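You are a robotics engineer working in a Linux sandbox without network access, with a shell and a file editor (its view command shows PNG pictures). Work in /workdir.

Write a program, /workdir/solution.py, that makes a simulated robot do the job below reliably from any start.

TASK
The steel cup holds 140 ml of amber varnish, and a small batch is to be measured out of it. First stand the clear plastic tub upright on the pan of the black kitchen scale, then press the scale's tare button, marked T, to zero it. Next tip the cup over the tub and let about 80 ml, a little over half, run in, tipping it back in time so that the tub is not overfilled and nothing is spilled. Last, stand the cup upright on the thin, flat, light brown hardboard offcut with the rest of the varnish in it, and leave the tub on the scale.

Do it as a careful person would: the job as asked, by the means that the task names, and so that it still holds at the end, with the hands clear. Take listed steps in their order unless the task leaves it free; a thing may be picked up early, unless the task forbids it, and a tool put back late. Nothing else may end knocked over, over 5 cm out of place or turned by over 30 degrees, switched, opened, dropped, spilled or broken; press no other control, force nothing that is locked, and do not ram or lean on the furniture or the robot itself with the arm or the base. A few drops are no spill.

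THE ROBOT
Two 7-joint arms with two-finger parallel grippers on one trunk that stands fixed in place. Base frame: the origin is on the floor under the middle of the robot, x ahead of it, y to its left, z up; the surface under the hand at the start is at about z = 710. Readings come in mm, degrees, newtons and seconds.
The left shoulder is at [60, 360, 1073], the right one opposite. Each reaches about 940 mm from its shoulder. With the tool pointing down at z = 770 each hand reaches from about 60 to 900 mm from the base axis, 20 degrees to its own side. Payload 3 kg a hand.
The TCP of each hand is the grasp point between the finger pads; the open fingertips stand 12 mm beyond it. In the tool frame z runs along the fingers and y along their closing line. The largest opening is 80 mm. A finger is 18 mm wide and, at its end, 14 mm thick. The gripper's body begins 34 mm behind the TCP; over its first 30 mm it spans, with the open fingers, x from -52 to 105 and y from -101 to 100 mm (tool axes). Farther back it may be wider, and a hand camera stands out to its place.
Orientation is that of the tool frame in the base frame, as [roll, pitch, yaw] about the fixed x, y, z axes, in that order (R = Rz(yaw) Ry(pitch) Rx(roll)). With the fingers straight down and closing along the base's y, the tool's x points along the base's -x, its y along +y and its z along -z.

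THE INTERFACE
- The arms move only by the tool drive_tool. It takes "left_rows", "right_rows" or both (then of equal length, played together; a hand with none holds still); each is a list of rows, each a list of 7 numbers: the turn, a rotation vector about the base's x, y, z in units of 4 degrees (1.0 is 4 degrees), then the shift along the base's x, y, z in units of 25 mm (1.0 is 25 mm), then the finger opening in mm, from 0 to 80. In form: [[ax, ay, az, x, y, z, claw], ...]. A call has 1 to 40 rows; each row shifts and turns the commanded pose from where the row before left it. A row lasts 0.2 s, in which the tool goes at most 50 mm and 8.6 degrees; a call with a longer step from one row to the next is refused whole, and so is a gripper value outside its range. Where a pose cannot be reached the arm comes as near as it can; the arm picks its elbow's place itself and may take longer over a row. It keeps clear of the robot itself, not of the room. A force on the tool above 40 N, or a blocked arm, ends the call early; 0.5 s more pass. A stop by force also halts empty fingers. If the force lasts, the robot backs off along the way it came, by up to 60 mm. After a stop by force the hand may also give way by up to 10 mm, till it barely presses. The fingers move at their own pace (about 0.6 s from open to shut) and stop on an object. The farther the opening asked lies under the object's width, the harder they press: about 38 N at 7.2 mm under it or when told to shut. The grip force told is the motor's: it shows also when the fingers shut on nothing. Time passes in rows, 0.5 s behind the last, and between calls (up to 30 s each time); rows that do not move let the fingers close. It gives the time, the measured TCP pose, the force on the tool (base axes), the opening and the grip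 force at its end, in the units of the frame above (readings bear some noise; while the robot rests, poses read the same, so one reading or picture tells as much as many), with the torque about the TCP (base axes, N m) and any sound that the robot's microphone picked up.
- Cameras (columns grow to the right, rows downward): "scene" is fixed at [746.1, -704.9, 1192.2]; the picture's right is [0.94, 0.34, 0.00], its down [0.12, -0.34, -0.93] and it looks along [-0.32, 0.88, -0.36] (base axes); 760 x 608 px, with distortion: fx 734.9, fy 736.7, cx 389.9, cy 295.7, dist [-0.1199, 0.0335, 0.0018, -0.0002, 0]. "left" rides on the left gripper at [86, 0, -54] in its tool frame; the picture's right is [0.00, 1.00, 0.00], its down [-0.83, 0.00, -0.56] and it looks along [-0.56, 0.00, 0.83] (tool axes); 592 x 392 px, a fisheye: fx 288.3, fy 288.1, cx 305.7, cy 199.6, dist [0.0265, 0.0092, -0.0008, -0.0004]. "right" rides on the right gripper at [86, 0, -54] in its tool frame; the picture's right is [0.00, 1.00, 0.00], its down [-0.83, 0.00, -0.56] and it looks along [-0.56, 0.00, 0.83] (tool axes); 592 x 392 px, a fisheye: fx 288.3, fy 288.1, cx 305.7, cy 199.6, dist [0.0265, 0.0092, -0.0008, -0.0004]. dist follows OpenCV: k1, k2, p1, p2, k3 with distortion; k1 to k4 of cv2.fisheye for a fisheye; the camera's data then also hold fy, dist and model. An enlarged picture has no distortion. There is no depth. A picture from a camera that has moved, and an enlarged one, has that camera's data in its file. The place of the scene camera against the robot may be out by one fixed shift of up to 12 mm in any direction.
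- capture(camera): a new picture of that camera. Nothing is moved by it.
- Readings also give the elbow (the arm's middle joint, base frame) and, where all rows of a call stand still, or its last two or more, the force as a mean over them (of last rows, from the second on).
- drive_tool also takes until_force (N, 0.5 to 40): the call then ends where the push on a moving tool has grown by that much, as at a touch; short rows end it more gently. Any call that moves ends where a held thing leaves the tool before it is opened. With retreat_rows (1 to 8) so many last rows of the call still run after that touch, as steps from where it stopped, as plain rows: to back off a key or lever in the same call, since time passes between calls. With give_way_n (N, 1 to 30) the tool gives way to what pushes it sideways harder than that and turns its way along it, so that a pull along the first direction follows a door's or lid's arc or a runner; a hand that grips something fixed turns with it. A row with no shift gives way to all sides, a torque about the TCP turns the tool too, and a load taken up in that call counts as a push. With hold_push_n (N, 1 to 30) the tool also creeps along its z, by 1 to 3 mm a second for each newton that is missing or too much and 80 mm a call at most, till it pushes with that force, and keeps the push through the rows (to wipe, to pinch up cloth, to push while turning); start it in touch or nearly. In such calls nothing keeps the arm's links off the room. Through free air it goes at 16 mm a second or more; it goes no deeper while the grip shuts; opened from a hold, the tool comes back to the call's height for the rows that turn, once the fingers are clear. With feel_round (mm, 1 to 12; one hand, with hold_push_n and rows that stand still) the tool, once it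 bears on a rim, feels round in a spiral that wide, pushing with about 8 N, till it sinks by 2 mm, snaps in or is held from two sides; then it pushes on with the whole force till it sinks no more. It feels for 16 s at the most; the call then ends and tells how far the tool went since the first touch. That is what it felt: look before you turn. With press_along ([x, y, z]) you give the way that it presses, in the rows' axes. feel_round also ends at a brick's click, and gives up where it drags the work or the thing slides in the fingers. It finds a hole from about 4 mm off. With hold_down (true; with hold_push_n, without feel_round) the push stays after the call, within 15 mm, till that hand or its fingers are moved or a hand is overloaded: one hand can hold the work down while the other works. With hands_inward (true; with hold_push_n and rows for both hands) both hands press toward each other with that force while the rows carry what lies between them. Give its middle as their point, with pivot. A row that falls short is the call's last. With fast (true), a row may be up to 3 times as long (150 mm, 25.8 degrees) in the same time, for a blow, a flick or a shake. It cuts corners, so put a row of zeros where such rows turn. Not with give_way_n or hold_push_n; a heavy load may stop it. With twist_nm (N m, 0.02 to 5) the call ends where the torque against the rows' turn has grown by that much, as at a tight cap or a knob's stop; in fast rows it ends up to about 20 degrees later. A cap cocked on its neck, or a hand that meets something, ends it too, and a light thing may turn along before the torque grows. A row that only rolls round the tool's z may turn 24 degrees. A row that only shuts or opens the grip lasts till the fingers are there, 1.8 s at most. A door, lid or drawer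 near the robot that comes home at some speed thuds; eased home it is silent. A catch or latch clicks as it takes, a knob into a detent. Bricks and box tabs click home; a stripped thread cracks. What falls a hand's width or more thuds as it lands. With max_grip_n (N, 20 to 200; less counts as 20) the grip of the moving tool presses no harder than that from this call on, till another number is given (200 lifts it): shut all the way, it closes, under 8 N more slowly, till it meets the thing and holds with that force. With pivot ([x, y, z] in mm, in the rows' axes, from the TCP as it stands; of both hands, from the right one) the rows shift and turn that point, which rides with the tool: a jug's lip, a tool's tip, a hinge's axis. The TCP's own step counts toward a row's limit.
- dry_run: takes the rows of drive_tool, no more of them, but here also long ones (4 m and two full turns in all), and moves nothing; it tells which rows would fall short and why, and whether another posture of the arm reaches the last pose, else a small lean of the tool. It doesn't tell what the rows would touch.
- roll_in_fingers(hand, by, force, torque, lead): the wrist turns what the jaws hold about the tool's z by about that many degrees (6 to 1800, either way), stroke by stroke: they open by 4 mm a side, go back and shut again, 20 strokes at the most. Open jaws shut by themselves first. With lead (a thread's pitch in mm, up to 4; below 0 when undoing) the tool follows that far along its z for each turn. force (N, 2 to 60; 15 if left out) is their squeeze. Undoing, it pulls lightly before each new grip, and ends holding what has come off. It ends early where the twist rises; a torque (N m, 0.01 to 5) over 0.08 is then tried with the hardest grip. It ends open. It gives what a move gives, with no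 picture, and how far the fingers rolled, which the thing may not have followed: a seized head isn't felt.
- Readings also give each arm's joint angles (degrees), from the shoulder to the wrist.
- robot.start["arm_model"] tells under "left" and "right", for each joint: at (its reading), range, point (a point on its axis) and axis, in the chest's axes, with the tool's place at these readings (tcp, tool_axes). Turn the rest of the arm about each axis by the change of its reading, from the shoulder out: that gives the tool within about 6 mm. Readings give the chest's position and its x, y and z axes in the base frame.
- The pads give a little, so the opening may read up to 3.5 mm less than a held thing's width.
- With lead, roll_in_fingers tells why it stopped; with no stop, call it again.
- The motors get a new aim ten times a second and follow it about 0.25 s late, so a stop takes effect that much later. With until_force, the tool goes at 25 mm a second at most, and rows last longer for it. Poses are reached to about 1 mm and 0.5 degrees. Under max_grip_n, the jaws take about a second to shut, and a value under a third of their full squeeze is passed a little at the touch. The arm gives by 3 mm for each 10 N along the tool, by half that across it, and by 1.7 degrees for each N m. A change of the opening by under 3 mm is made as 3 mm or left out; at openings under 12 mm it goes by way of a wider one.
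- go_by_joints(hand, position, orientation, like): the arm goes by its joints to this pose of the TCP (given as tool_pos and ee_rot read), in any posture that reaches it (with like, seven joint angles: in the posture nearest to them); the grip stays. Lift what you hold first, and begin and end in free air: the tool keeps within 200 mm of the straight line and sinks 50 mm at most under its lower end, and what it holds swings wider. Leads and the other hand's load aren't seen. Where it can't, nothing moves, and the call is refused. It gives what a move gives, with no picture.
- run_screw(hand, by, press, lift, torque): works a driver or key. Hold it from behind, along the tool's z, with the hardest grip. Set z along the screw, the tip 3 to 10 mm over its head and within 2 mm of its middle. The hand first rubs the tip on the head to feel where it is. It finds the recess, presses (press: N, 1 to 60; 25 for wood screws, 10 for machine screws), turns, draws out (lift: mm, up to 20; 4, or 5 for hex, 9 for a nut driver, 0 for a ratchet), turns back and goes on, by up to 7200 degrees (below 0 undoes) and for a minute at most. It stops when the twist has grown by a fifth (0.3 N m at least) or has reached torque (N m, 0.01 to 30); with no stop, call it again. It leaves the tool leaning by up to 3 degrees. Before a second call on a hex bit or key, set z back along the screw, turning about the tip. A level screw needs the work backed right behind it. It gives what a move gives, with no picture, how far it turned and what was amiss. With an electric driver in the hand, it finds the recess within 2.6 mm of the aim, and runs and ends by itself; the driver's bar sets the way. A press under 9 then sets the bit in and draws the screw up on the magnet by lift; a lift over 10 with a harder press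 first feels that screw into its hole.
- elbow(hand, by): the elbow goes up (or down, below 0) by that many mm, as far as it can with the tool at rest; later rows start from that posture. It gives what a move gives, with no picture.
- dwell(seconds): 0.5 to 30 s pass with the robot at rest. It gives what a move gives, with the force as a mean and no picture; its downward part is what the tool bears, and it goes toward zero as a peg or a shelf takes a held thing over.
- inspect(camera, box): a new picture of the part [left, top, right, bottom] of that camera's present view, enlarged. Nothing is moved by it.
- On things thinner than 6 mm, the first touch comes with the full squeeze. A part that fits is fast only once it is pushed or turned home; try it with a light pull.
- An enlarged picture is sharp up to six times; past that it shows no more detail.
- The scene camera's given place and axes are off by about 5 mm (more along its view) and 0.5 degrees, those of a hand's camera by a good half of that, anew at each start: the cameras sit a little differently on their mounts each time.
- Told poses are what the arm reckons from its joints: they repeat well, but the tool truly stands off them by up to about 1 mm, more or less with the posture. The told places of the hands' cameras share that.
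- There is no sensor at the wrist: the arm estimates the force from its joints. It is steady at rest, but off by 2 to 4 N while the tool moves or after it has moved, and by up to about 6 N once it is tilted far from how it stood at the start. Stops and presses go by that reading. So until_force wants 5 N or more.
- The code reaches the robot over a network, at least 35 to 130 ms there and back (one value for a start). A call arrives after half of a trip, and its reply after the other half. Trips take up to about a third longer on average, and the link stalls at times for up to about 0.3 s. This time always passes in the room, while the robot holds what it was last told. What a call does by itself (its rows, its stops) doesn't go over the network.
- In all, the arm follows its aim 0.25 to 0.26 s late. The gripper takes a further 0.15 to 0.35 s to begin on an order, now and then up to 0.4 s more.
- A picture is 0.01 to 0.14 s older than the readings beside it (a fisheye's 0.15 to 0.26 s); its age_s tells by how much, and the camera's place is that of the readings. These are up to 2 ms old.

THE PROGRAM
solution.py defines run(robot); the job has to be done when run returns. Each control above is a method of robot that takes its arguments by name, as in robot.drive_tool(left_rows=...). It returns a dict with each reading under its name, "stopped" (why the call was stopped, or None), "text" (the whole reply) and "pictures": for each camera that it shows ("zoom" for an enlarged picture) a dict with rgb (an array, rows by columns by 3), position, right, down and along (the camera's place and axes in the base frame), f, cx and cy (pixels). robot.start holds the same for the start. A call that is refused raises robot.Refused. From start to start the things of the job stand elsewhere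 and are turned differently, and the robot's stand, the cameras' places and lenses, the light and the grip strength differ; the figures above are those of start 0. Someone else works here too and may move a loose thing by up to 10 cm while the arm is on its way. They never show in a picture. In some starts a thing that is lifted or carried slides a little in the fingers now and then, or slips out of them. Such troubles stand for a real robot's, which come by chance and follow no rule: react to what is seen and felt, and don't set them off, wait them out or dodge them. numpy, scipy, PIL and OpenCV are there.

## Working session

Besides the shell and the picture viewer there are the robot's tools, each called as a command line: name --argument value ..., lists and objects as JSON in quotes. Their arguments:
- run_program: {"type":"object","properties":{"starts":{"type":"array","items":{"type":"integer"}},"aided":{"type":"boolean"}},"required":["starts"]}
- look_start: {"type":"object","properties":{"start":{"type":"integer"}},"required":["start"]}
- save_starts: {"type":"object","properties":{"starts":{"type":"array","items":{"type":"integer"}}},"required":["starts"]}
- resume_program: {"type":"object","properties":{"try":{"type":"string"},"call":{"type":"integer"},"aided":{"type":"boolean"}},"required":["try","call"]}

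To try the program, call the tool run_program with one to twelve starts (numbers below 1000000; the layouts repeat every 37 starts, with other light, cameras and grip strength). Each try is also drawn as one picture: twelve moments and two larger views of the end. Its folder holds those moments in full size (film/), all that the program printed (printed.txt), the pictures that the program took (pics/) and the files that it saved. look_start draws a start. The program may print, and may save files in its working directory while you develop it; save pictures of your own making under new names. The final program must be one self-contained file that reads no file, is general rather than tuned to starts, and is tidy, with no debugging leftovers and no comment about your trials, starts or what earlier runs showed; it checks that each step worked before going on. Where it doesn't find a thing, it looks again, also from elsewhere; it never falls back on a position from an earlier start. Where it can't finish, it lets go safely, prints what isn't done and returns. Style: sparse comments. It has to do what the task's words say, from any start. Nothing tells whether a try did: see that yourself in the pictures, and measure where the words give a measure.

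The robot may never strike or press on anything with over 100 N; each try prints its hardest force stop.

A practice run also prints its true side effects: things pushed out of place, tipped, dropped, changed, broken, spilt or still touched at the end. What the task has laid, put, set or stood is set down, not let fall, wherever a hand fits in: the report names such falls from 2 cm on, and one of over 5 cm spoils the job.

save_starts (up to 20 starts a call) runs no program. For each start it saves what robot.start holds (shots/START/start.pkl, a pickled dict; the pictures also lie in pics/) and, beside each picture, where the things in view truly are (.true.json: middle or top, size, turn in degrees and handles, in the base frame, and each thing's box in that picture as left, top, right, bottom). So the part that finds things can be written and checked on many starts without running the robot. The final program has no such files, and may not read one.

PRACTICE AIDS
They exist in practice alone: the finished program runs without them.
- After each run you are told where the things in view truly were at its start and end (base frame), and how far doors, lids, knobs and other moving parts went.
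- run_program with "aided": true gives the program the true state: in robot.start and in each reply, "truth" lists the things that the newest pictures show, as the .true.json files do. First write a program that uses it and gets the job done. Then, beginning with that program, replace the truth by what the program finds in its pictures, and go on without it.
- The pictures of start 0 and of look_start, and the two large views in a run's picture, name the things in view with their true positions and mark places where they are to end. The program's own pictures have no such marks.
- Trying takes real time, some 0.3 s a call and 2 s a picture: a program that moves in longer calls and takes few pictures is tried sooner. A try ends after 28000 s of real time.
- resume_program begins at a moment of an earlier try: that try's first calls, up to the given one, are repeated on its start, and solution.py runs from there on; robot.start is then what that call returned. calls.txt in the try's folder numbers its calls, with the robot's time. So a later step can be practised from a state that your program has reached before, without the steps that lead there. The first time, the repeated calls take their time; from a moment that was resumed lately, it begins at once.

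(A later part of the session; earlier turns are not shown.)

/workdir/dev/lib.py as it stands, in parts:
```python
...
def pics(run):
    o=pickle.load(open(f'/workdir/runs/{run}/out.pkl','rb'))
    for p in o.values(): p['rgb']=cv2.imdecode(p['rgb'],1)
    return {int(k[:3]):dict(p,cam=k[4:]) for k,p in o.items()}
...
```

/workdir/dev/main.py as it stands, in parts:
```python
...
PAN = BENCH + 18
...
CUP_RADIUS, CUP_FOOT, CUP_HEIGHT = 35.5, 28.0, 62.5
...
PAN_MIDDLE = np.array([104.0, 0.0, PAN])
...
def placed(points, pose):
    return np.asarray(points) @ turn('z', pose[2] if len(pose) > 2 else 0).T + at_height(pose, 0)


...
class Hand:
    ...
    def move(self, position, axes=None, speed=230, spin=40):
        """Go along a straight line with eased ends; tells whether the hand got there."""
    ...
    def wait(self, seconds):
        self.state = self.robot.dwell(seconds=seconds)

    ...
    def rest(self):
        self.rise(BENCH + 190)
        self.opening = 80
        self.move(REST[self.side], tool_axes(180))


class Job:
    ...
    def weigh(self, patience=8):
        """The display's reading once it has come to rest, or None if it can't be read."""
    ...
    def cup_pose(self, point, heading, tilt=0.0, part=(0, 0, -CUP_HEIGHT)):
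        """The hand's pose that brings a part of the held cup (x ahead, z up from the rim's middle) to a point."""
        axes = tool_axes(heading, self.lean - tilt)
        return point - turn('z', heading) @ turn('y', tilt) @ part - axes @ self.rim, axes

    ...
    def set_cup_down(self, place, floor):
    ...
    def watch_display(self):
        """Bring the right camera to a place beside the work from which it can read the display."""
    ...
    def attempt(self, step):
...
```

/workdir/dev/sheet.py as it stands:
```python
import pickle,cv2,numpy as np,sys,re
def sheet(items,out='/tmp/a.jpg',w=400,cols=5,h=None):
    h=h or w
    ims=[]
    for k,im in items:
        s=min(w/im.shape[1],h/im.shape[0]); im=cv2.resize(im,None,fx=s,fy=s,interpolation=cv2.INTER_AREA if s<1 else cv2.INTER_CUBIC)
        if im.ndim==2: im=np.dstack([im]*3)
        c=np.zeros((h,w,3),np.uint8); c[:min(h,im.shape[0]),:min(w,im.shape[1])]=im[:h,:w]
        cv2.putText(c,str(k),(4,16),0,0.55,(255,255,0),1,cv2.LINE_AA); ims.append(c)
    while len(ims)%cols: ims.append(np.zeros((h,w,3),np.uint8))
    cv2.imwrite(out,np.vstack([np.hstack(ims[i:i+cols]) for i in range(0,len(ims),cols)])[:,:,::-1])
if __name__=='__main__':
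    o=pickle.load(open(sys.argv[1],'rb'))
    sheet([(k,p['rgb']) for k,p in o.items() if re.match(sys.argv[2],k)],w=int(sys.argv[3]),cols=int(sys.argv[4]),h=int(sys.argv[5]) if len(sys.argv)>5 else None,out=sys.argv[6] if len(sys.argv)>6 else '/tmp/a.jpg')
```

View /tmp/a.jpg

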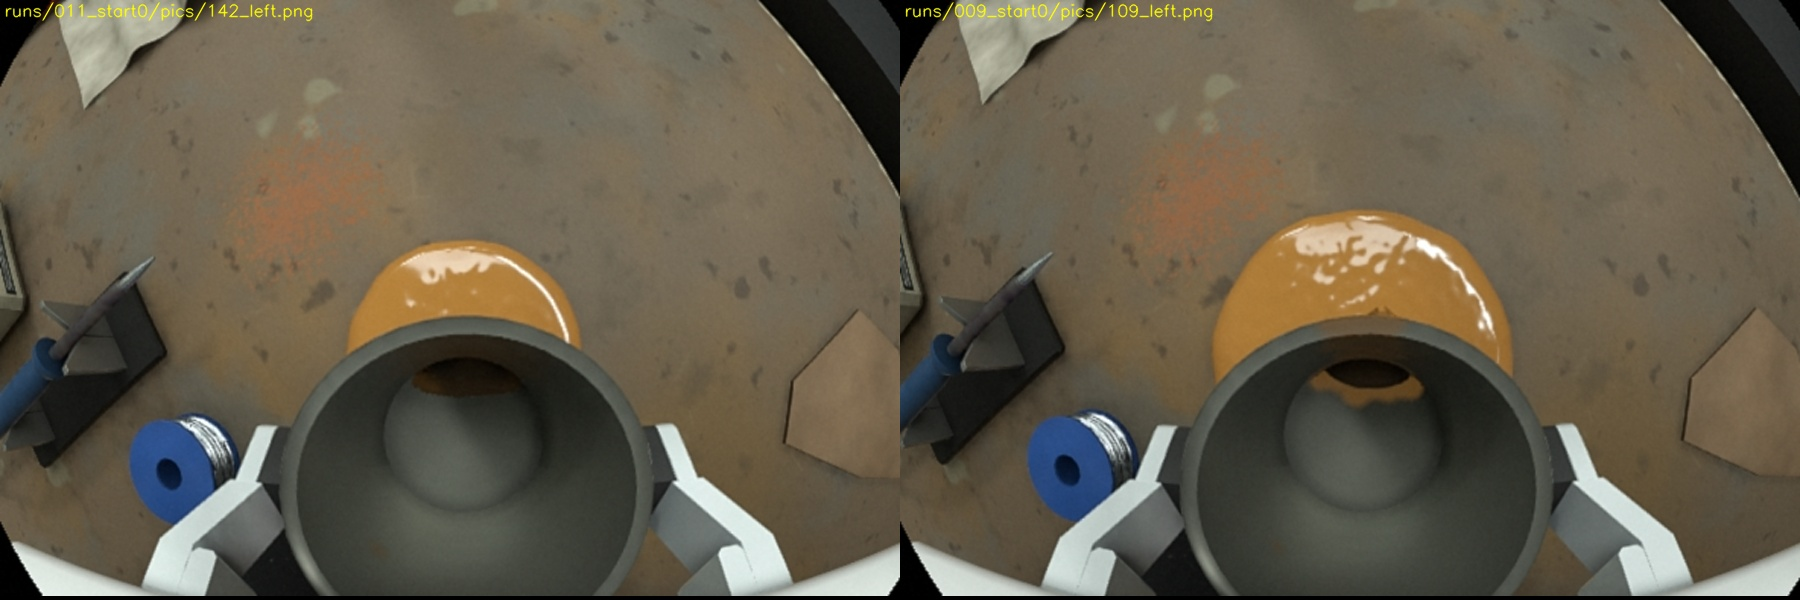

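View /workdir/runs/010_start2/film.png

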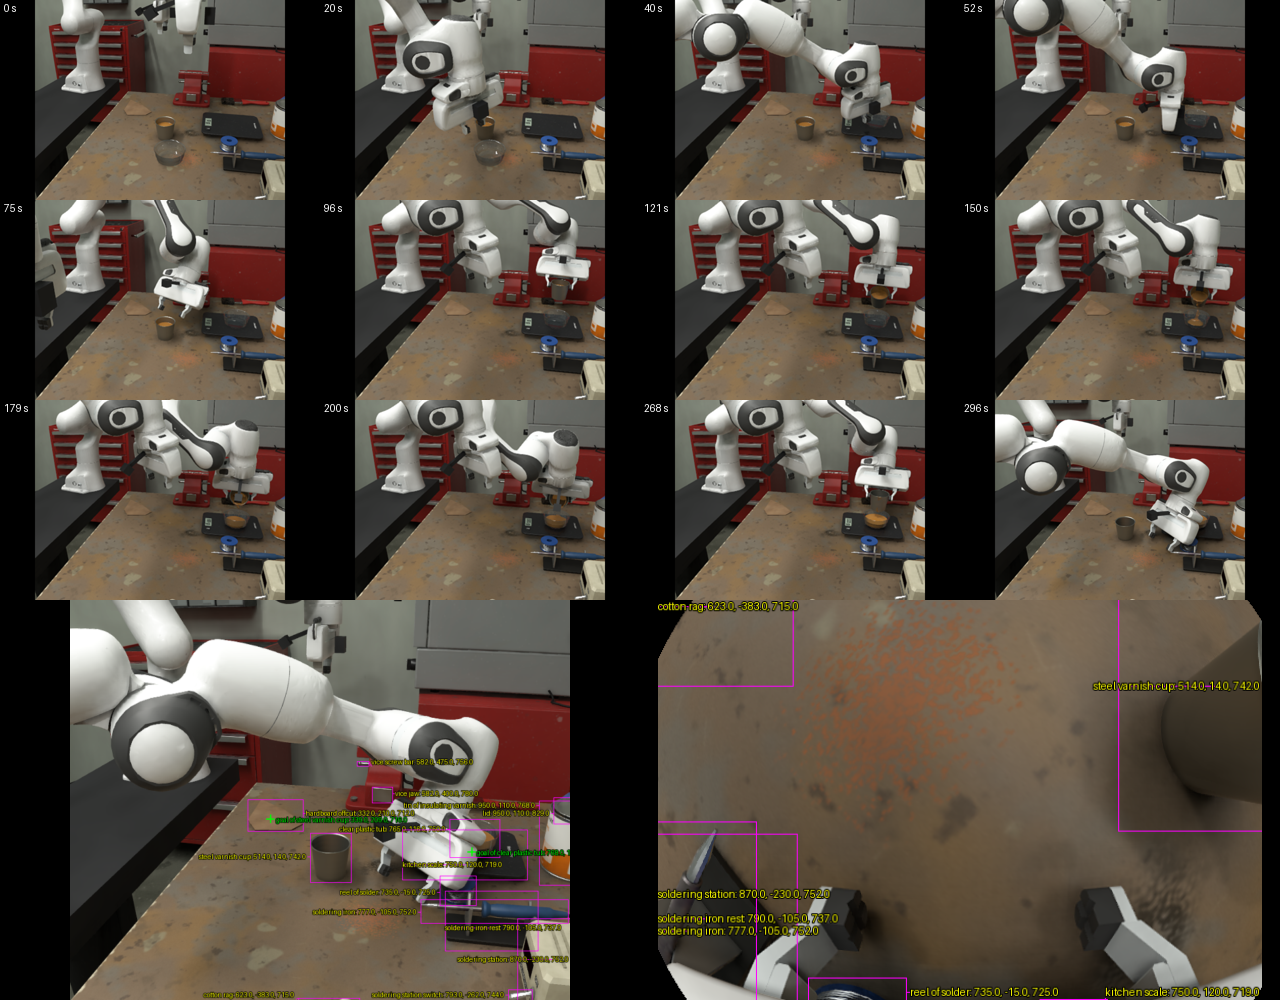

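```bash
cd /workdir && python3 - <<'EOF'
exec(open('dev/lib.py').read())
ims=[]
for r in ['010_start0','010_start2','010_start4','010_start8']:
    o=pics(r); ks=[k for k in o if o[k]['cam']=='left']
    ims+= [(r+' before',o[ks[-2]]['rgb'][120:,130:470]),(r+' after',o[ks[-1]]['rgb'][120:,130:470])]
sheet(ims,w=450,cols=4,h=360)
EOF
grep -h measure_hold runs/010_start*/log.txt
```

```text
measure_hold (array([10.4,  0. , -9.4]), np.float64(37.8), [[593.0, -76.0, 841.0], 0])
measure_hold (array([10.4,  0. , -9.4]), np.float64(37.3), [[733.0, 147.0, 840.0], 2])
measure_hold (array([10.2, -0. , -9.4]), np.float64(38.4), [[514.0, 15.0, 841.0], 0])
measure_hold (array([10.4, -0. , -9.5]), np.float64(38.5), [[775.0, 190.0, 841.0], 1])
measure_hold (array([10.3, -0. , -9.2]), np.float64(38.9), [[450.0, -33.0, 841.0], 0])
measure_hold (array([10.4, -0.1, -9.3]), np.float64(38.5), [[730.0, 143.0, 841.0], 1])
measure_hold (array([ 9.6,  0.2, -8.8]), np.float64(39.1), [[519.0, -49.0, 841.0], 0])
measure_hold (array([ 9.7,  0.3, -8.6]), np.float64(40.2), [[735.0, 86.0, 840.0], 1])
```

View /tmp/a.jpg

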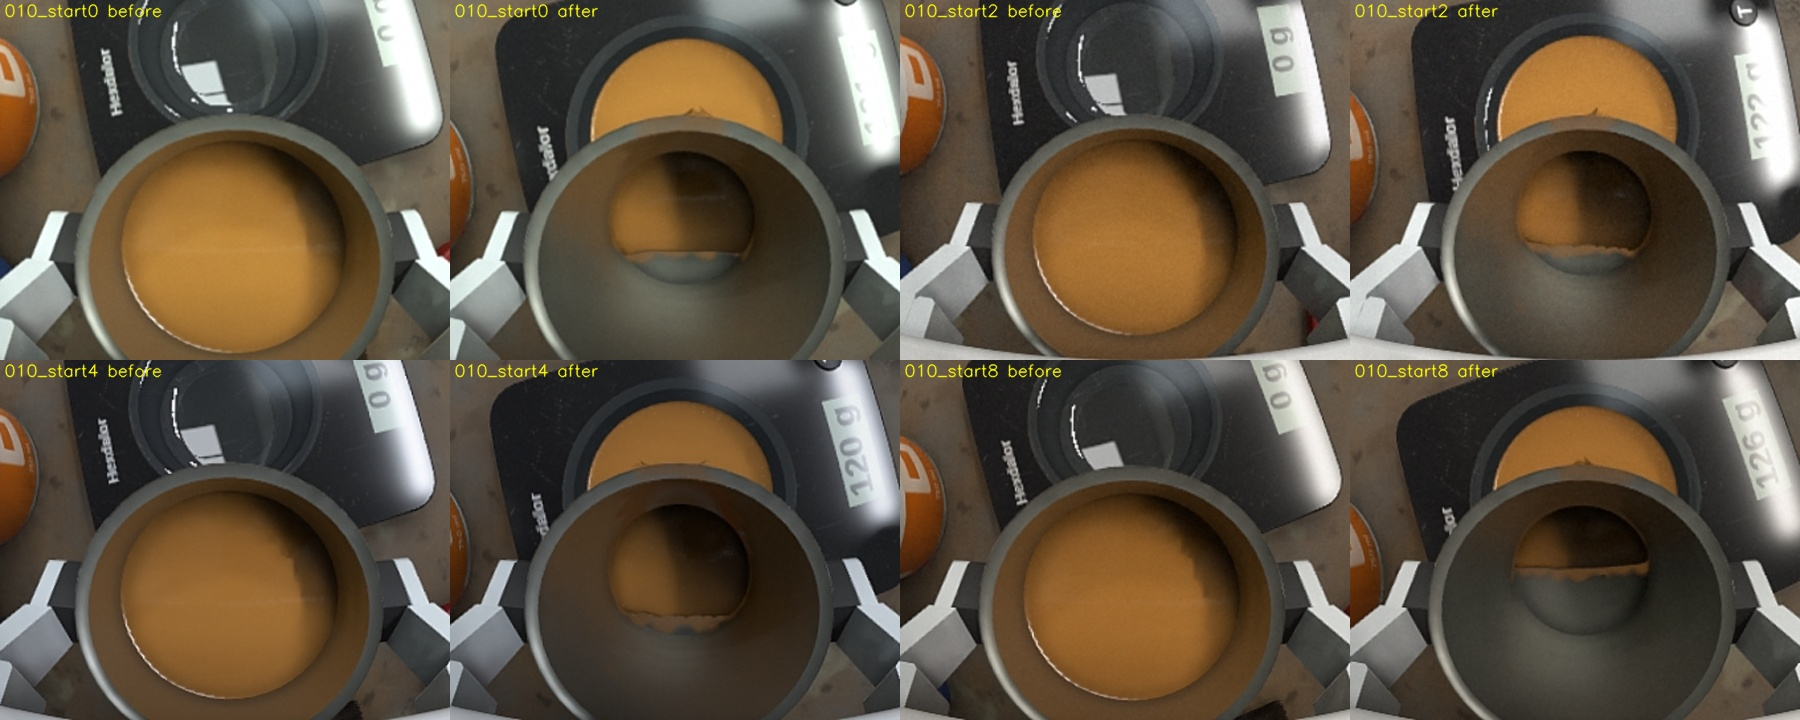

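```bash
cd /workdir && for s in 0 8; do grep -B1 "^tip_cup" runs/010_start$s/log.txt | grep -v '^--' | paste - - | sed -n 9,16p | cut -c1-200; echo; done
cat > dev/e9.py <<'EOF'
def dev_run(robot):
    job = Job(robot)
    job.attempt(job.survey)
    w0 = job.weigh()
    job.right.rest(); job.attempt(job.take_cup)
    job.set_cup_down(placed(PAN_MIDDLE, job.scale)[:2] - [15, 0], PAN)
    job.left.rest()
    job.watch_display()
    print('empty scale', w0, 'full cup', job.weigh(), job.weigh())
    job.right.rest()
EOF
cat dev/main.py dev/tail.py dev/e9.py > solution.py
```

```text
  174.1 l <genexpr> [724.6, 95.5, 833.8] w 68.6 F [0.6, -1.2, -2.1] q [ 44  52 -25  81   1  55 103] 	tip_cup 56.0
  183.9 l <genexpr> [724.2, 92.0, 831.5] w 68.6 F [1.4, -0.8, -0.5] q [ 47  54 -27  79  -2  57 106] 	tip_cup 62.0
  193.8 l <genexpr> [722.9, 90.1, 827.0] w 68.6 F [1.0, -0.3, -1.5] q [ 50  57 -30  76  -6  60 110] 	tip_cup 68.0
  203.8 l <genexpr> [723.3, 86.6, 825.7] w 68.6 F [1.0, 0.5, -1.3] q [ 52  60 -32  73  -8  63 112] 	tip_cup 74.0
  214.2 l <genexpr> [722.0, 82.9, 827.8] w 68.2 F [0.9, 1.1, -1.3] q [ 47  60 -23  68 -21  70 119] 	tip_cup 80.0
  224.3 l <genexpr> [722.1, 82.9, 828.6] w 68.2 F [0.5, -0.4, -2.3] q [ 47  61 -23  68 -22  70 119] 	tip_cup 87.0
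  258.2 l <genexpr> [724.0, 94.2, 832.1] w 68.2 F [0.3, -0.6, -2.3] q [ 37  50 -15  80 -10  56 110] 	tip_cup 58.0
  260.2 l <genexpr> [726.2, 102.5, 839.2] w 68.2 F [0.3, 0.0, -1.9] q [19 45  1 86 11 48 89] 	tip_cup 29.0

  165.8 l <genexpr> [725.9, 42.3, 833.4] w 68.8 F [1.0, -0.5, -0.7] q [ 46  56 -24  73   6  57 100] 	tip_cup 56.0
  175.4 l <genexpr> [724.6, 39.7, 830.0] w 68.5 F [2.1, -0.2, -1.8] q [ 49  58 -27  72   2  59 103] 	tip_cup 62.0
  185.0 l <genexpr> [724.4, 36.9, 827.9] w 68.5 F [2.0, 0.4, -0.1] q [ 51  61 -30  68  -1  63 106] 	tip_cup 68.0
  194.6 l <genexpr> [723.3, 33.5, 824.8] w 68.5 F [2.6, 0.1, -1.4] q [ 53  64 -32  64  -4  66 109] 	tip_cup 74.0
  204.2 l <genexpr> [722.2, 30.8, 827.9] w 68.5 F [1.6, 1.9, -1.0] q [ 55  67 -34  61  -7  70 111] 	tip_cup 80.0
  214.4 l <genexpr> [720.9, 27.0, 828.6] w 68.5 F [2.1, 0.9, -0.5] q [ 47  67 -20  55 -25  77 118] 	tip_cup 87.0
  248.2 l <genexpr> [725.5, 41.8, 833.5] w 68.5 F [1.1, -0.2, -0.2] q [ 36  53  -9  74 -12  58 108] 	tip_cup 58.0
  250.1 l <genexpr> [728.4, 48.7, 837.7] w 68.5 F [-0.1, -1.9, -0.3] q [18 50  6 78  8 52 89] 	tip_cup 29.0
```

run_program --starts '[0,37,13,17,21]' --aided true

```text
start 0: the program ran to its end; ended at 74 s after 51 calls; force stops 0; side effects: none; picture: runs/012_start0/film.png
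truly, at the start (base frame, mm): clear plastic tub middle [478.0, -98.0, 732.0], turned 102.0 degrees; kitchen scale pan top [718.0, 70.0, 728.0], turned -90.0 degrees; kitchen scale tare button middle [614.0, 15.0, 729.0], slid to -0.0 (shut 0.0, open 2.0); steel varnish cup middle [593.0, -76.0, 742.0], turned 2.0 degrees; hardboard offcut middle [322.0, 162.0, 712.0], turned -140.0 degrees; vice jaw middle [532.0, 350.0, 780.0], slid to 0.0 (shut 0.0, open 80.0); cotton rag middle [573.0, -433.0, 715.0], its own corners [[658.0, -333.0, 711.0], [481.0, -339.0, 714.0], [482.0, -531.0, 713.0], [665.0, -529.0, 712.0]], 87% lying open; vice screw bar middle [532.0, 425.0, 756.0], turned to 0.0 degrees (shut 0.0, open 200.0); reel of solder middle [685.0, -65.0, 725.0], turned -180.0 degrees; soldering station switch middle [743.0, -312.0, 744.0], turned to -22.0 degrees (shut -22.0, open 22.0); soldering iron middle [727.0, -155.0, 752.0], turned 180.0 degrees; soldering iron rest middle [740.0, -155.0, 737.0], turned 180.0 degrees; kitchen scale middle [700.0, 70.0, 719.0], turned -90.0 degrees; soldering station middle [820.0, -280.0, 752.0], turned 180.0 degrees; red test prod middle [655.0, -510.0, 718.0], turned 180.0 degrees; paint brush middle [780.0, 310.0, 718.0], turned -177.0 degrees
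truly, at the end (base frame, mm): clear plastic tub middle [478.0, -98.0, 732.0], turned 102.0 degrees; kitchen scale pan top [718.0, 70.0, 728.0], turned -90.0 degrees; kitchen scale tare button middle [614.0, 15.0, 729.0], slid to -0.0 (shut 0.0, open 2.0); steel varnish cup middle [702.0, 72.0, 760.0], turned 18.0 degrees; hardboard offcut middle [322.0, 162.0, 712.0], turned -140.0 degrees; vice jaw middle [532.0, 350.0, 780.0], slid to 0.0 (shut 0.0, open 80.0); vice screw bar middle [532.0, 425.0, 756.0], turned to 0.0 degrees (shut 0.0, open 200.0); cotton rag middle [573.0, -433.0, 715.0], its own corners [[658.0, -333.0, 711.0], [481.0, -339.0, 714.0], [482.0, -531.0, 713.0], [665.0, -529.0, 712.0]], 87% lying open; lab oven heat dial middle [572.0, 740.0, 972.0], turned to -0.0 degrees (shut 0.0, open 270.0); red test prod middle [655.0, -510.0, 718.0], turned 180.0 degrees; wire brush middle [548.0, -738.0, 724.0], turned -94.0 degrees
truly, parts that move: kitchen scale tare button slides from 0 (shut) to 2 (open) mm: -0 at the start, -0 to -0 on the way, -0 at the end; vice jaw slides from 0 (shut) to 80 (open) mm: 0 at the start, 0 to 0 on the way, 0 at the end; vice screw bar turns from 0 (shut) to 200 (open) degrees: 0 at the start, 0 to 0 on the way, 0 at the end; soldering station switch turns from -22 (shut) to 22 (open) degrees: -22 at the start, -22 to -22 on the way, -22 at the end; lab oven heat dial turns from 0 (shut) to 270 (open) degrees: -0 at the start, -0 to -0 on the way, -0 at the end
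empty scale 0 full cup 171 171

start 37: the program ran to its end; ended at 72 s after 51 calls; force stops 0; side effects: none; picture: runs/012_start37/film.png
truly, at the start (base frame, mm): clear plastic tub middle [478.0, -98.0, 732.0], turned 102.0 degrees; kitchen scale pan top [718.0, 70.0, 728.0], turned -90.0 degrees; kitchen scale tare button middle [614.0, 15.0, 729.0], slid to -0.0 (shut 0.0, open 2.0); steel varnish cup middle [593.0, -76.0, 742.0], turned 2.0 degrees; hardboard offcut middle [322.0, 162.0, 712.0], turned -140.0 degrees; vice jaw middle [532.0, 350.0, 780.0], slid to 0.0 (shut 0.0, open 80.0); soldering station switch middle [743.0, -312.0, 744.0], turned to -22.0 degrees (shut -22.0, open 22.0); cotton rag middle [573.0, -433.0, 715.0], its own corners [[658.0, -333.0, 711.0], [481.0, -339.0, 714.0], [482.0, -531.0, 713.0], [664.0, -529.0, 712.0]], 87% lying open; soldering iron middle [727.0, -155.0, 752.0], turned 180.0 degrees; vice screw bar middle [532.0, 425.0, 756.0], turned to 0.0 degrees (shut 0.0, open 200.0); soldering iron rest middle [740.0, -155.0, 737.0], turned 180.0 degrees; reel of solder middle [685.0, -65.0, 725.0], turned 180.0 degrees; soldering station middle [820.0, -280.0, 752.0], turned 180.0 degrees; red test prod middle [655.0, -510.0, 718.0], turned 180.0 degrees; kitchen scale middle [700.0, 70.0, 719.0], turned -90.0 degrees; paint brush middle [780.0, 310.0, 718.0], turned -177.0 degrees
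truly, at the end (base frame, mm): clear plastic tub middle [478.0, -98.0, 732.0], turned 102.0 degrees; kitchen scale pan top [718.0, 70.0, 728.0], turned -90.0 degrees; kitchen scale tare button middle [614.0, 15.0, 729.0], slid to -0.0 (shut 0.0, open 2.0); steel varnish cup middle [701.0, 70.0, 760.0], turned 17.0 degrees; hardboard offcut middle [322.0, 162.0, 712.0], turned -140.0 degrees; vice jaw middle [532.0, 350.0, 780.0], slid to 0.0 (shut 0.0, open 80.0); vice screw bar middle [532.0, 425.0, 756.0], turned to 0.0 degrees (shut 0.0, open 200.0); cotton rag middle [573.0, -433.0, 715.0], its own corners [[658.0, -333.0, 711.0], [481.0, -339.0, 714.0], [482.0, -531.0, 713.0], [664.0, -529.0, 712.0]], 87% lying open; lab oven heat dial middle [572.0, 740.0, 972.0], turned to -0.0 degrees (shut 0.0, open 270.0); red test prod middle [655.0, -510.0, 718.0], turned 180.0 degrees; wire brush middle [548.0, -739.0, 724.0], turned -94.0 degrees
truly, parts that move: kitchen scale tare button slides from 0 (shut) to 2 (open) mm: -0 at the start, -0 to -0 on the way, -0 at the end; vice jaw slides from 0 (shut) to 80 (open) mm: 0 at the start, 0 to 0 on the way, 0 at the end; soldering station switch turns from -22 (shut) to 22 (open) degrees: -22 at the start, -22 to -22 on the way, -22 at the end; vice screw bar turns from 0 (shut) to 200 (open) degrees: 0 at the start, 0 to 0 on the way, 0 at the end; lab oven heat dial turns from 0 (shut) to 270 (open) degrees: -0 at the start, -0 to -0 on the way, -0 at the end
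empty scale 0 full cup 171 171

start 13: the program ran to its end; ended at 76 s after 51 calls; force stops 0; side effects: none; picture: runs/012_start13/film.png
truly, at the start (base frame, mm): clear plastic tub middle [468.0, -205.0, 732.0], turned 178.0 degrees; kitchen scale pan top [718.0, 120.0, 728.0], turned -90.0 degrees; kitchen scale tare button middle [614.0, 65.0, 729.0], slid to -0.0 (shut 0.0, open 2.0); steel varnish cup middle [519.0, 77.0, 742.0], turned -180.0 degrees; hardboard offcut middle [381.0, 254.0, 712.0], turned -179.0 degrees; vice jaw middle [532.0, 400.0, 780.0], slid to 0.0 (shut 0.0, open 80.0); vice screw bar middle [532.0, 475.0, 756.0], turned to 0.0 degrees (shut 0.0, open 200.0); paint brush middle [780.0, 360.0, 718.0], turned -177.0 degrees; kitchen scale middle [700.0, 120.0, 719.0], turned -90.0 degrees; soldering iron middle [727.0, -105.0, 752.0], turned 180.0 degrees; reel of solder middle [685.0, -15.0, 725.0], turned 180.0 degrees; soldering station switch middle [743.0, -262.0, 744.0], turned to -22.0 degrees (shut -22.0, open 22.0); cotton rag middle [573.0, -383.0, 715.0], its own corners [[658.0, -283.0, 711.0], [481.0, -289.0, 714.0], [482.0, -481.0, 713.0], [664.0, -479.0, 712.0]], 87% lying open; soldering iron rest middle [740.0, -105.0, 737.0], turned 180.0 degrees; lid middle [900.0, 110.0, 829.0], turned -90.0 degrees; soldering station middle [820.0, -230.0, 752.0], turned 180.0 degrees
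truly, at the end (base frame, mm): clear plastic tub middle [468.0, -205.0, 732.0], turned 178.0 degrees; kitchen scale pan top [718.0, 120.0, 728.0], turned -90.0 degrees; kitchen scale tare button middle [614.0, 65.0, 729.0], slid to -0.0 (shut 0.0, open 2.0); steel varnish cup middle [704.0, 119.0, 760.0], turned -169.0 degrees; hardboard offcut middle [381.0, 254.0, 712.0], turned -179.0 degrees; vice jaw middle [532.0, 400.0, 780.0], slid to 0.0 (shut 0.0, open 80.0); vice screw bar middle [532.0, 475.0, 756.0], turned to 0.0 degrees (shut 0.0, open 200.0); cotton rag middle [573.0, -383.0, 715.0], its own corners [[658.0, -283.0, 711.0], [481.0, -289.0, 714.0], [482.0, -481.0, 713.0], [664.0, -479.0, 712.0]], 87% lying open; lab oven heat dial middle [572.0, 790.0, 972.0], turned to -0.0 degrees (shut 0.0, open 270.0); red test prod middle [655.0, -460.0, 718.0], turned 180.0 degrees; wire brush middle [548.0, -689.0, 724.0], turned -94.0 degrees; growler switch middle [668.0, -696.0, 744.0], turned to -22.0 degrees (shut -22.0, open 22.0)
truly, parts that move: kitchen scale tare button slides from 0 (shut) to 2 (open) mm: -0 at the start, -0 to -0 on the way, -0 at the end; vice jaw slides from 0 (shut) to 80 (open) mm: 0 at the start, 0 to 0 on the way, 0 at the end; vice screw bar turns from 0 (shut) to 200 (open) degrees: 0 at the start, 0 to 0 on the way, 0 at the end; soldering station switch turns from -22 (shut) to 22 (open) degrees: -22 at the start, -22 to -22 on the way, -22 at the end; lab oven heat dial turns from 0 (shut) to 270 (open) degrees: -0 at the start, -0 to -0 on the way, -0 at the end; growler switch turns from -22 (shut) to 22 (open) degrees: -22 at the start, -22 to -22 on the way, -22 at the end
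empty scale 0 full cup 171 171

start 17: the program ran to its end; ended at 73 s after 51 calls; force stops 0; side effects: none; picture: runs/012_start17/film.png
truly, at the start (base frame, mm): clear plastic tub middle [506.0, -115.0, 732.0], turned -70.0 degrees; kitchen scale pan top [718.0, 70.0, 728.0], turned -90.0 degrees; kitchen scale tare button middle [614.0, 15.0, 729.0], slid to -0.0 (shut 0.0, open 2.0); steel varnish cup middle [442.0, 19.0, 742.0], turned 9.0 degrees; hardboard offcut middle [293.0, -62.0, 712.0], turned -149.0 degrees; kitchen scale middle [700.0, 70.0, 719.0], turned -90.0 degrees; vice jaw middle [532.0, 350.0, 780.0], slid to 0.0 (shut 0.0, open 80.0); lid middle [900.0, 60.0, 829.0], turned -90.0 degrees; paint brush middle [780.0, 310.0, 718.0], turned -177.0 degrees; soldering station switch middle [743.0, -312.0, 744.0], turned to -22.0 degrees (shut -22.0, open 22.0); cotton rag middle [573.0, -433.0, 715.0], its own corners [[658.0, -333.0, 711.0], [481.0, -339.0, 714.0], [482.0, -531.0, 713.0], [665.0, -529.0, 712.0]], 87% lying open; reel of solder middle [685.0, -65.0, 725.0], turned -180.0 degrees; tin of insulating varnish middle [900.0, 60.0, 768.0], turned -90.0 degrees; soldering iron middle [727.0, -155.0, 752.0], turned 180.0 degrees; vice screw bar middle [532.0, 425.0, 756.0], turned to 0.0 degrees (shut 0.0, open 200.0); oil can middle [950.0, 220.0, 803.0], turned -120.0 degrees
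truly, at the end (base frame, mm): clear plastic tub middle [506.0, -115.0, 732.0], turned -70.0 degrees; kitchen scale pan top [718.0, 70.0, 728.0], turned -90.0 degrees; kitchen scale tare button middle [614.0, 15.0, 729.0], slid to -0.0 (shut 0.0, open 2.0); steel varnish cup middle [702.0, 69.0, 760.0], turned 27.0 degrees; hardboard offcut middle [293.0, -62.0, 712.0], turned -149.0 degrees; vice jaw middle [532.0, 350.0, 780.0], slid to 0.0 (shut 0.0, open 80.0); vice screw bar middle [532.0, 425.0, 756.0], turned to 0.0 degrees (shut 0.0, open 200.0); cotton rag middle [573.0, -433.0, 715.0], its own corners [[658.0, -333.0, 711.0], [481.0, -339.0, 714.0], [482.0, -531.0, 713.0], [665.0, -529.0, 712.0]], 87% lying open; lab oven heat dial middle [572.0, 740.0, 972.0], turned to -0.0 degrees (shut 0.0, open 270.0); red test prod middle [655.0, -510.0, 718.0], turned 180.0 degrees; wire brush middle [548.0, -738.0, 724.0], turned -94.0 degrees
truly, parts that move: kitchen scale tare button slides from 0 (shut) to 2 (open) mm: -0 at the start, -0 to -0 on the way, -0 at the end; vice jaw slides from 0 (shut) to 80 (open) mm: 0 at the start, 0 to 0 on the way, 0 at the end; soldering station switch turns from -22 (shut) to 22 (open) degrees: -22 at the start, -22 to -22 on the way, -22 at the end; vice screw bar turns from 0 (shut) to 200 (open) degrees: 0 at the start, 0 to 0 on the way, 0 at the end; lab oven heat dial turns from 0 (shut) to 270 (open) degrees: -0 at the start, -0 to -0 on the way, -0 at the end
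empty scale 0 full cup 171 171

start 21: the program ran to its end; ended at 72 s after 50 calls; force stops 0; side effects: none; picture: runs/012_start21/film.png
truly, at the start (base frame, mm): clear plastic tub middle [444.0, -199.0, 732.0], turned 85.0 degrees; kitchen scale pan top [718.0, 120.0, 728.0], turned -90.0 degrees; kitchen scale tare button middle [614.0, 65.0, 729.0], slid to -0.0 (shut 0.0, open 2.0); steel varnish cup middle [488.0, -18.0, 742.0], turned -158.0 degrees; hardboard offcut middle [278.0, 319.0, 712.0], turned -43.0 degrees; vice jaw middle [532.0, 400.0, 780.0], slid to 0.0 (shut 0.0, open 80.0); vice screw bar middle [532.0, 475.0, 756.0], turned to 0.0 degrees (shut 0.0, open 200.0); kitchen scale middle [700.0, 120.0, 719.0], turned -90.0 degrees; paint brush middle [780.0, 360.0, 718.0], turned -177.0 degrees; lid middle [900.0, 110.0, 829.0], turned -90.0 degrees; soldering iron middle [727.0, -105.0, 752.0], turned 180.0 degrees; soldering station switch middle [743.0, -262.0, 744.0], turned to -22.0 degrees (shut -22.0, open 22.0); cotton rag middle [573.0, -383.0, 715.0], its own corners [[658.0, -283.0, 711.0], [481.0, -289.0, 714.0], [482.0, -481.0, 713.0], [664.0, -479.0, 712.0]], 87% lying open; reel of solder middle [685.0, -15.0, 725.0], turned 180.0 degrees; oil can middle [950.0, 270.0, 803.0], turned -120.0 degrees; soldering iron rest middle [740.0, -105.0, 737.0], turned 180.0 degrees
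truly, at the end (base frame, mm): clear plastic tub middle [444.0, -199.0, 732.0], turned 85.0 degrees; kitchen scale pan top [718.0, 120.0, 728.0], turned -90.0 degrees; kitchen scale tare button middle [614.0, 65.0, 729.0], slid to -0.0 (shut 0.0, open 2.0); steel varnish cup middle [700.0, 122.0, 760.0], turned -131.0 degrees; hardboard offcut middle [278.0, 319.0, 712.0], turned -43.0 degrees; vice jaw middle [532.0, 400.0, 780.0], slid to 0.0 (shut 0.0, open 80.0); vice screw bar middle [532.0, 475.0, 756.0], turned to 0.0 degrees (shut 0.0, open 200.0); cotton rag middle [573.0, -383.0, 715.0], its own corners [[658.0, -283.0, 711.0], [481.0, -289.0, 714.0], [482.0, -481.0, 713.0], [664.0, -479.0, 712.0]], 87% lying open; lab oven heat dial middle [572.0, 790.0, 972.0], turned to -0.0 degrees (shut 0.0, open 270.0); red test prod middle [655.0, -460.0, 718.0], turned 180.0 degrees; wire brush middle [548.0, -689.0, 724.0], turned -94.0 degrees; growler switch middle [668.0, -696.0, 744.0], turned to -22.0 degrees (shut -22.0, open 22.0)
truly, parts that move: kitchen scale tare button slides from 0 (shut) to 2 (open) mm: -0 at the start, -0 to -0 on the way, -0 at the end; vice jaw slides from 0 (shut) to 80 (open) mm: 0 at the start, 0 to 0 on the way, 0 at the end; vice screw bar turns from 0 (shut) to 200 (open) degrees: 0 at the start, 0 to 0 on the way, 0 at the end; soldering station switch turns from -22 (shut) to 22 (open) degrees: -22 at the start, -22 to -22 on the way, -22 at the end; lab oven heat dial turns from 0 (shut) to 270 (open) degrees: -0 at the start, -0 to -0 on the way, -0 at the end; growler switch turns from -22 (shut) to 22 (open) degrees: -22 at the start, -22 to -22 on the way, -22 at the end
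empty scale 0 full cup 171 171
```

```bash
cd /workdir && grep -n "measure_hold" -B4 runs/012_start0/log.txt | cut -c1-160; sed -n 22,36p runs/012_start0/calls.txt
```

```text
20-  33.0 l <genexpr> [609.7, -48.1, 797.4] w 80.1 F [0.4, 0.2, -0.3] q [20 49 11 90 41 53 57] 
21-  35.6 l feel [593.4, -74.3, 759.2] w 80.1 F [0.1, 0.1, -0.9] q [22 54 12 88 42 49 57] 
22-  37.4 l grip [593.8, -74.3, 759.7] w 68.6 F [0.7, 0.3, -0.4] q [22 54 12 88 42 49 57] 
23-  39.8 l <genexpr> [594.1, -74.0, 860.2] w 68.6 F [0.0, 0.3, -2.9] q [22 42 12 92 41 55 62] 
24:measure_hold (array([ 11.1,  -0. , -10.1]), np.float64(38.9), [[593.0, -76.0, 842.0], 0])
22 32.0 s capture
23 33.0 s drive_tool
24 35.6 s drive_tool
25 37.4 s drive_tool
26 39.8 s drive_tool
27 41.0 s dwell
28 41.1 s capture
29 44.1 s drive_tool
30 45.8 s drive_tool
31 47.7 s drive_tool
32 49.1 s drive_tool
33 50.5 s drive_tool
34 51.9 s drive_tool
35 55.7 s drive_tool
36 59.0 s drive_tool
```

```bash
cd /workdir && cat > dev/e10.py <<'EOF'
def run(robot):
    job = Job(robot); job.left.opening = 0
    job.rim = np.array([11.1, 0, -10.1]); job.lean = 39.5
    job.scale = np.array([614., 70., 0.])
    heading = -125
    lip = np.array([480., 80., 860.])
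    for tilt in [0, 20, 35, 45, 55, 65, 75, 85, 95, 105, 112]:
        ok = job.left.move(*job.cup_pose(lip, heading, tilt, (CUP_RADIUS, 0, 0)), speed=100, spin=15); job.left.wait(1)
        print(tilt, ok, job.left.state['left_ee_rot'], job.left.state['stopped'])
    for _ in range(4): job.left.wait(30)
    for tilt in [80, 60, 30, 0]:
        job.left.move(*job.cup_pose(lip, heading, tilt, (CUP_RADIUS, 0, 0)), speed=100, spin=15)
    job.left.wait(10)
    robot.capture(camera='left')
    job.set_cup_down(placed(PAN_MIDDLE, job.scale)[:2] - [15, 0], PAN)
    job.left.rest()
    job.watch_display()
    print('empty cup', job.weigh(), job.weigh())
EOF
cat dev/main.py dev/e10.py > solution.py
```

```text
(no output)
```

resume_program --try "runs/012_start0" --call 28 --aided true

```text
start 0: the program ran to its end; ended at 259 s after 54 calls; force stops 0; side effects: spilled 101 ml or g; something was spilt; picture: runs/013_start0/film.png
truly, at the start (base frame, mm): clear plastic tub middle [478.0, -98.0, 732.0], turned 102.0 degrees; kitchen scale pan top [718.0, 70.0, 728.0], turned -90.0 degrees; kitchen scale tare button middle [614.0, 15.0, 729.0], slid to -0.0 (shut 0.0, open 2.0); steel varnish cup middle [593.0, -76.0, 742.0], turned 2.0 degrees; hardboard offcut middle [322.0, 162.0, 712.0], turned -140.0 degrees; vice jaw middle [532.0, 350.0, 780.0], slid to 0.0 (shut 0.0, open 80.0); cotton rag middle [573.0, -433.0, 715.0], its own corners [[658.0, -333.0, 711.0], [481.0, -339.0, 714.0], [482.0, -531.0, 713.0], [665.0, -529.0, 712.0]], 87% lying open; vice screw bar middle [532.0, 425.0, 756.0], turned to 0.0 degrees (shut 0.0, open 200.0); reel of solder middle [685.0, -65.0, 725.0], turned -180.0 degrees; soldering station switch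 middle [743.0, -312.0, 744.0], turned to -22.0 degrees (shut -22.0, open 22.0); soldering iron middle [727.0, -155.0, 752.0], turned 180.0 degrees; soldering iron rest middle [740.0, -155.0, 737.0], turned 180.0 degrees; kitchen scale middle [700.0, 70.0, 719.0], turned -90.0 degrees; soldering station middle [820.0, -280.0, 752.0], turned 180.0 degrees; red test prod middle [655.0, -510.0, 718.0], turned 180.0 degrees; paint brush middle [780.0, 310.0, 718.0], turned -177.0 degrees
truly, at the end (base frame, mm): clear plastic tub middle [478.0, -98.0, 732.0], turned 102.0 degrees; kitchen scale pan top [718.0, 70.0, 728.0], turned -90.0 degrees; kitchen scale tare button middle [614.0, 15.0, 729.0], slid to -0.0 (shut 0.0, open 2.0); steel varnish cup middle [703.0, 69.0, 760.0], turned 19.0 degrees; hardboard offcut middle [322.0, 162.0, 712.0], turned -140.0 degrees; vice jaw middle [532.0, 350.0, 780.0], slid to 0.0 (shut 0.0, open 80.0); vice screw bar middle [532.0, 425.0, 756.0], turned to 0.0 degrees (shut 0.0, open 200.0); reel of solder middle [685.0, -65.0, 725.0], turned -180.0 degrees; lab oven heat dial middle [572.0, 740.0, 972.0], turned to -0.0 degrees (shut 0.0, open 270.0); soldering iron middle [727.0, -155.0, 752.0], turned 180.0 degrees; kitchen scale middle [700.0, 70.0, 719.0], turned -90.0 degrees; soldering iron rest middle [740.0, -155.0, 737.0], turned 180.0 degrees; soldering station switch middle [743.0, -312.0, 744.0], turned to -22.0 degrees (shut -22.0, open 22.0); cotton rag middle [573.0, -433.0, 715.0], its own corners [[658.0, -333.0, 711.0], [481.0, -339.0, 714.0], [482.0, -531.0, 713.0], [665.0, -529.0, 712.0]], 87% lying open
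truly, parts that move: kitchen scale tare button slides from 0 (shut) to 2 (open) mm: -0 at the start, -0 to -0 on the way, -0 at the end; vice jaw slides from 0 (shut) to 80 (open) mm: 0 at the start, 0 to 0 on the way, 0 at the end; vice screw bar turns from 0 (shut) to 200 (open) degrees: 0 at the start, 0 to 0 on the way, 0 at the end; soldering station switch turns from -22 (shut) to 22 (open) degrees: -22 at the start, -22 to -22 on the way, -22 at the end; lab oven heat dial turns from 0 (shut) to 270 (open) degrees: -0 at the start, -0 to -0 on the way, -0 at the end
0 True [-179.8, -39.3, -125.0] None
20 True [-179.9, -19.9, -125.0] None
35 True [-180.0, -4.5, -124.9] None
45 True [179.9, 5.8, -125.0] None
55 True [-179.9, 15.1, -125.2] None
65 True [-179.8, 25.9, -125.0] None
75 True [179.9, 35.3, -125.0] None
85 True [-180.0, 45.4, -124.8] None
95 True [179.8, 55.8, -125.2] None
105 True [-179.7, 65.2, -124.6] None
112 True [179.5, 72.6, -125.6] None
empty cup 40 40
```

```bash
cd /workdir && grep -n "find_offcut\|find_cup" runs/007_start0/log.txt | cut -c1-140 | head -14; python3 - <<'EOF'
exec(open('dev/lib.py').read())
o=pics('007_start0'); ks=[k for k,p in o.items() if p['cam']=='left']; print(ks)
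sheet([(str(k),o[k]['rgb']) for k in ks[7:11]],w=800,cols=2,h=530)
EOF
```

```text
6:find_cup pic 1 near [380.4 169.9] 330 -> None err None
7:find_cup pic 1 near [421.8 209.7] 330 -> [590.3 -77.8] err [-2.7 -1.8]
8:find_offcut pic 1 near [380.4 169.9] 330 -> [335.5 148.3 220.1] err [-3.7  0.5]
45:find_cup pic 10 near [590.3 -77.8] 130 -> [592.1 -77.4] err [-0.9 -1.4]
48:find_cup pic 11 near [592.1 -77.4] 20 -> [592.5 -76.2] err [-0.5 -0.2]
142:find_offcut pic 97 near [335.5 148.3] 130 -> [339.1 147.7 221.3] err [-0.2 -0. ]
151:find_cup pic 99 near [339.1 147.7] 130 -> [338.3 147. ] err [-0.7 -1. ]
152:find_offcut pic 99 near [339.1 147.7] 130 -> None err None
159:find_cup pic 100 near [338.3 147. ] 130 -> [338.7 147.5] err [-0.3 -0.5]
162:find_cup pic 101 near [338.7 147.5] 20 -> [337.7 147.5] err [-1.3 -0.5]
171:find_offcut pic 103 near [380 170] 330 -> [335.6 148.6 220.1] err [-3.7  0.8]
174:find_offcut pic 104 near [335.6 148.6] 130 -> [339.  147.7 221.2] err [-0.2 -0. ]
183:find_cup pic 106 near [339.  147.7] 130 -> [338.6 147.3] err [-0.4 -0.7]
184:find_offcut pic 106 near [339.  147.7] 130 -> None err None
[0, 10, 11, 12, 16, 42, 84, 97, 98, 99, 100, 101, 102, 103, 104, 105, 106, 107, 108, 109, 110, 111, 112, 113, 114, 115, 116, 117, 118, 119, 120, 121, 122, 123, 124, 125, 126, 127, 128, 129, 130, 131, 132, 133, 134]
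```

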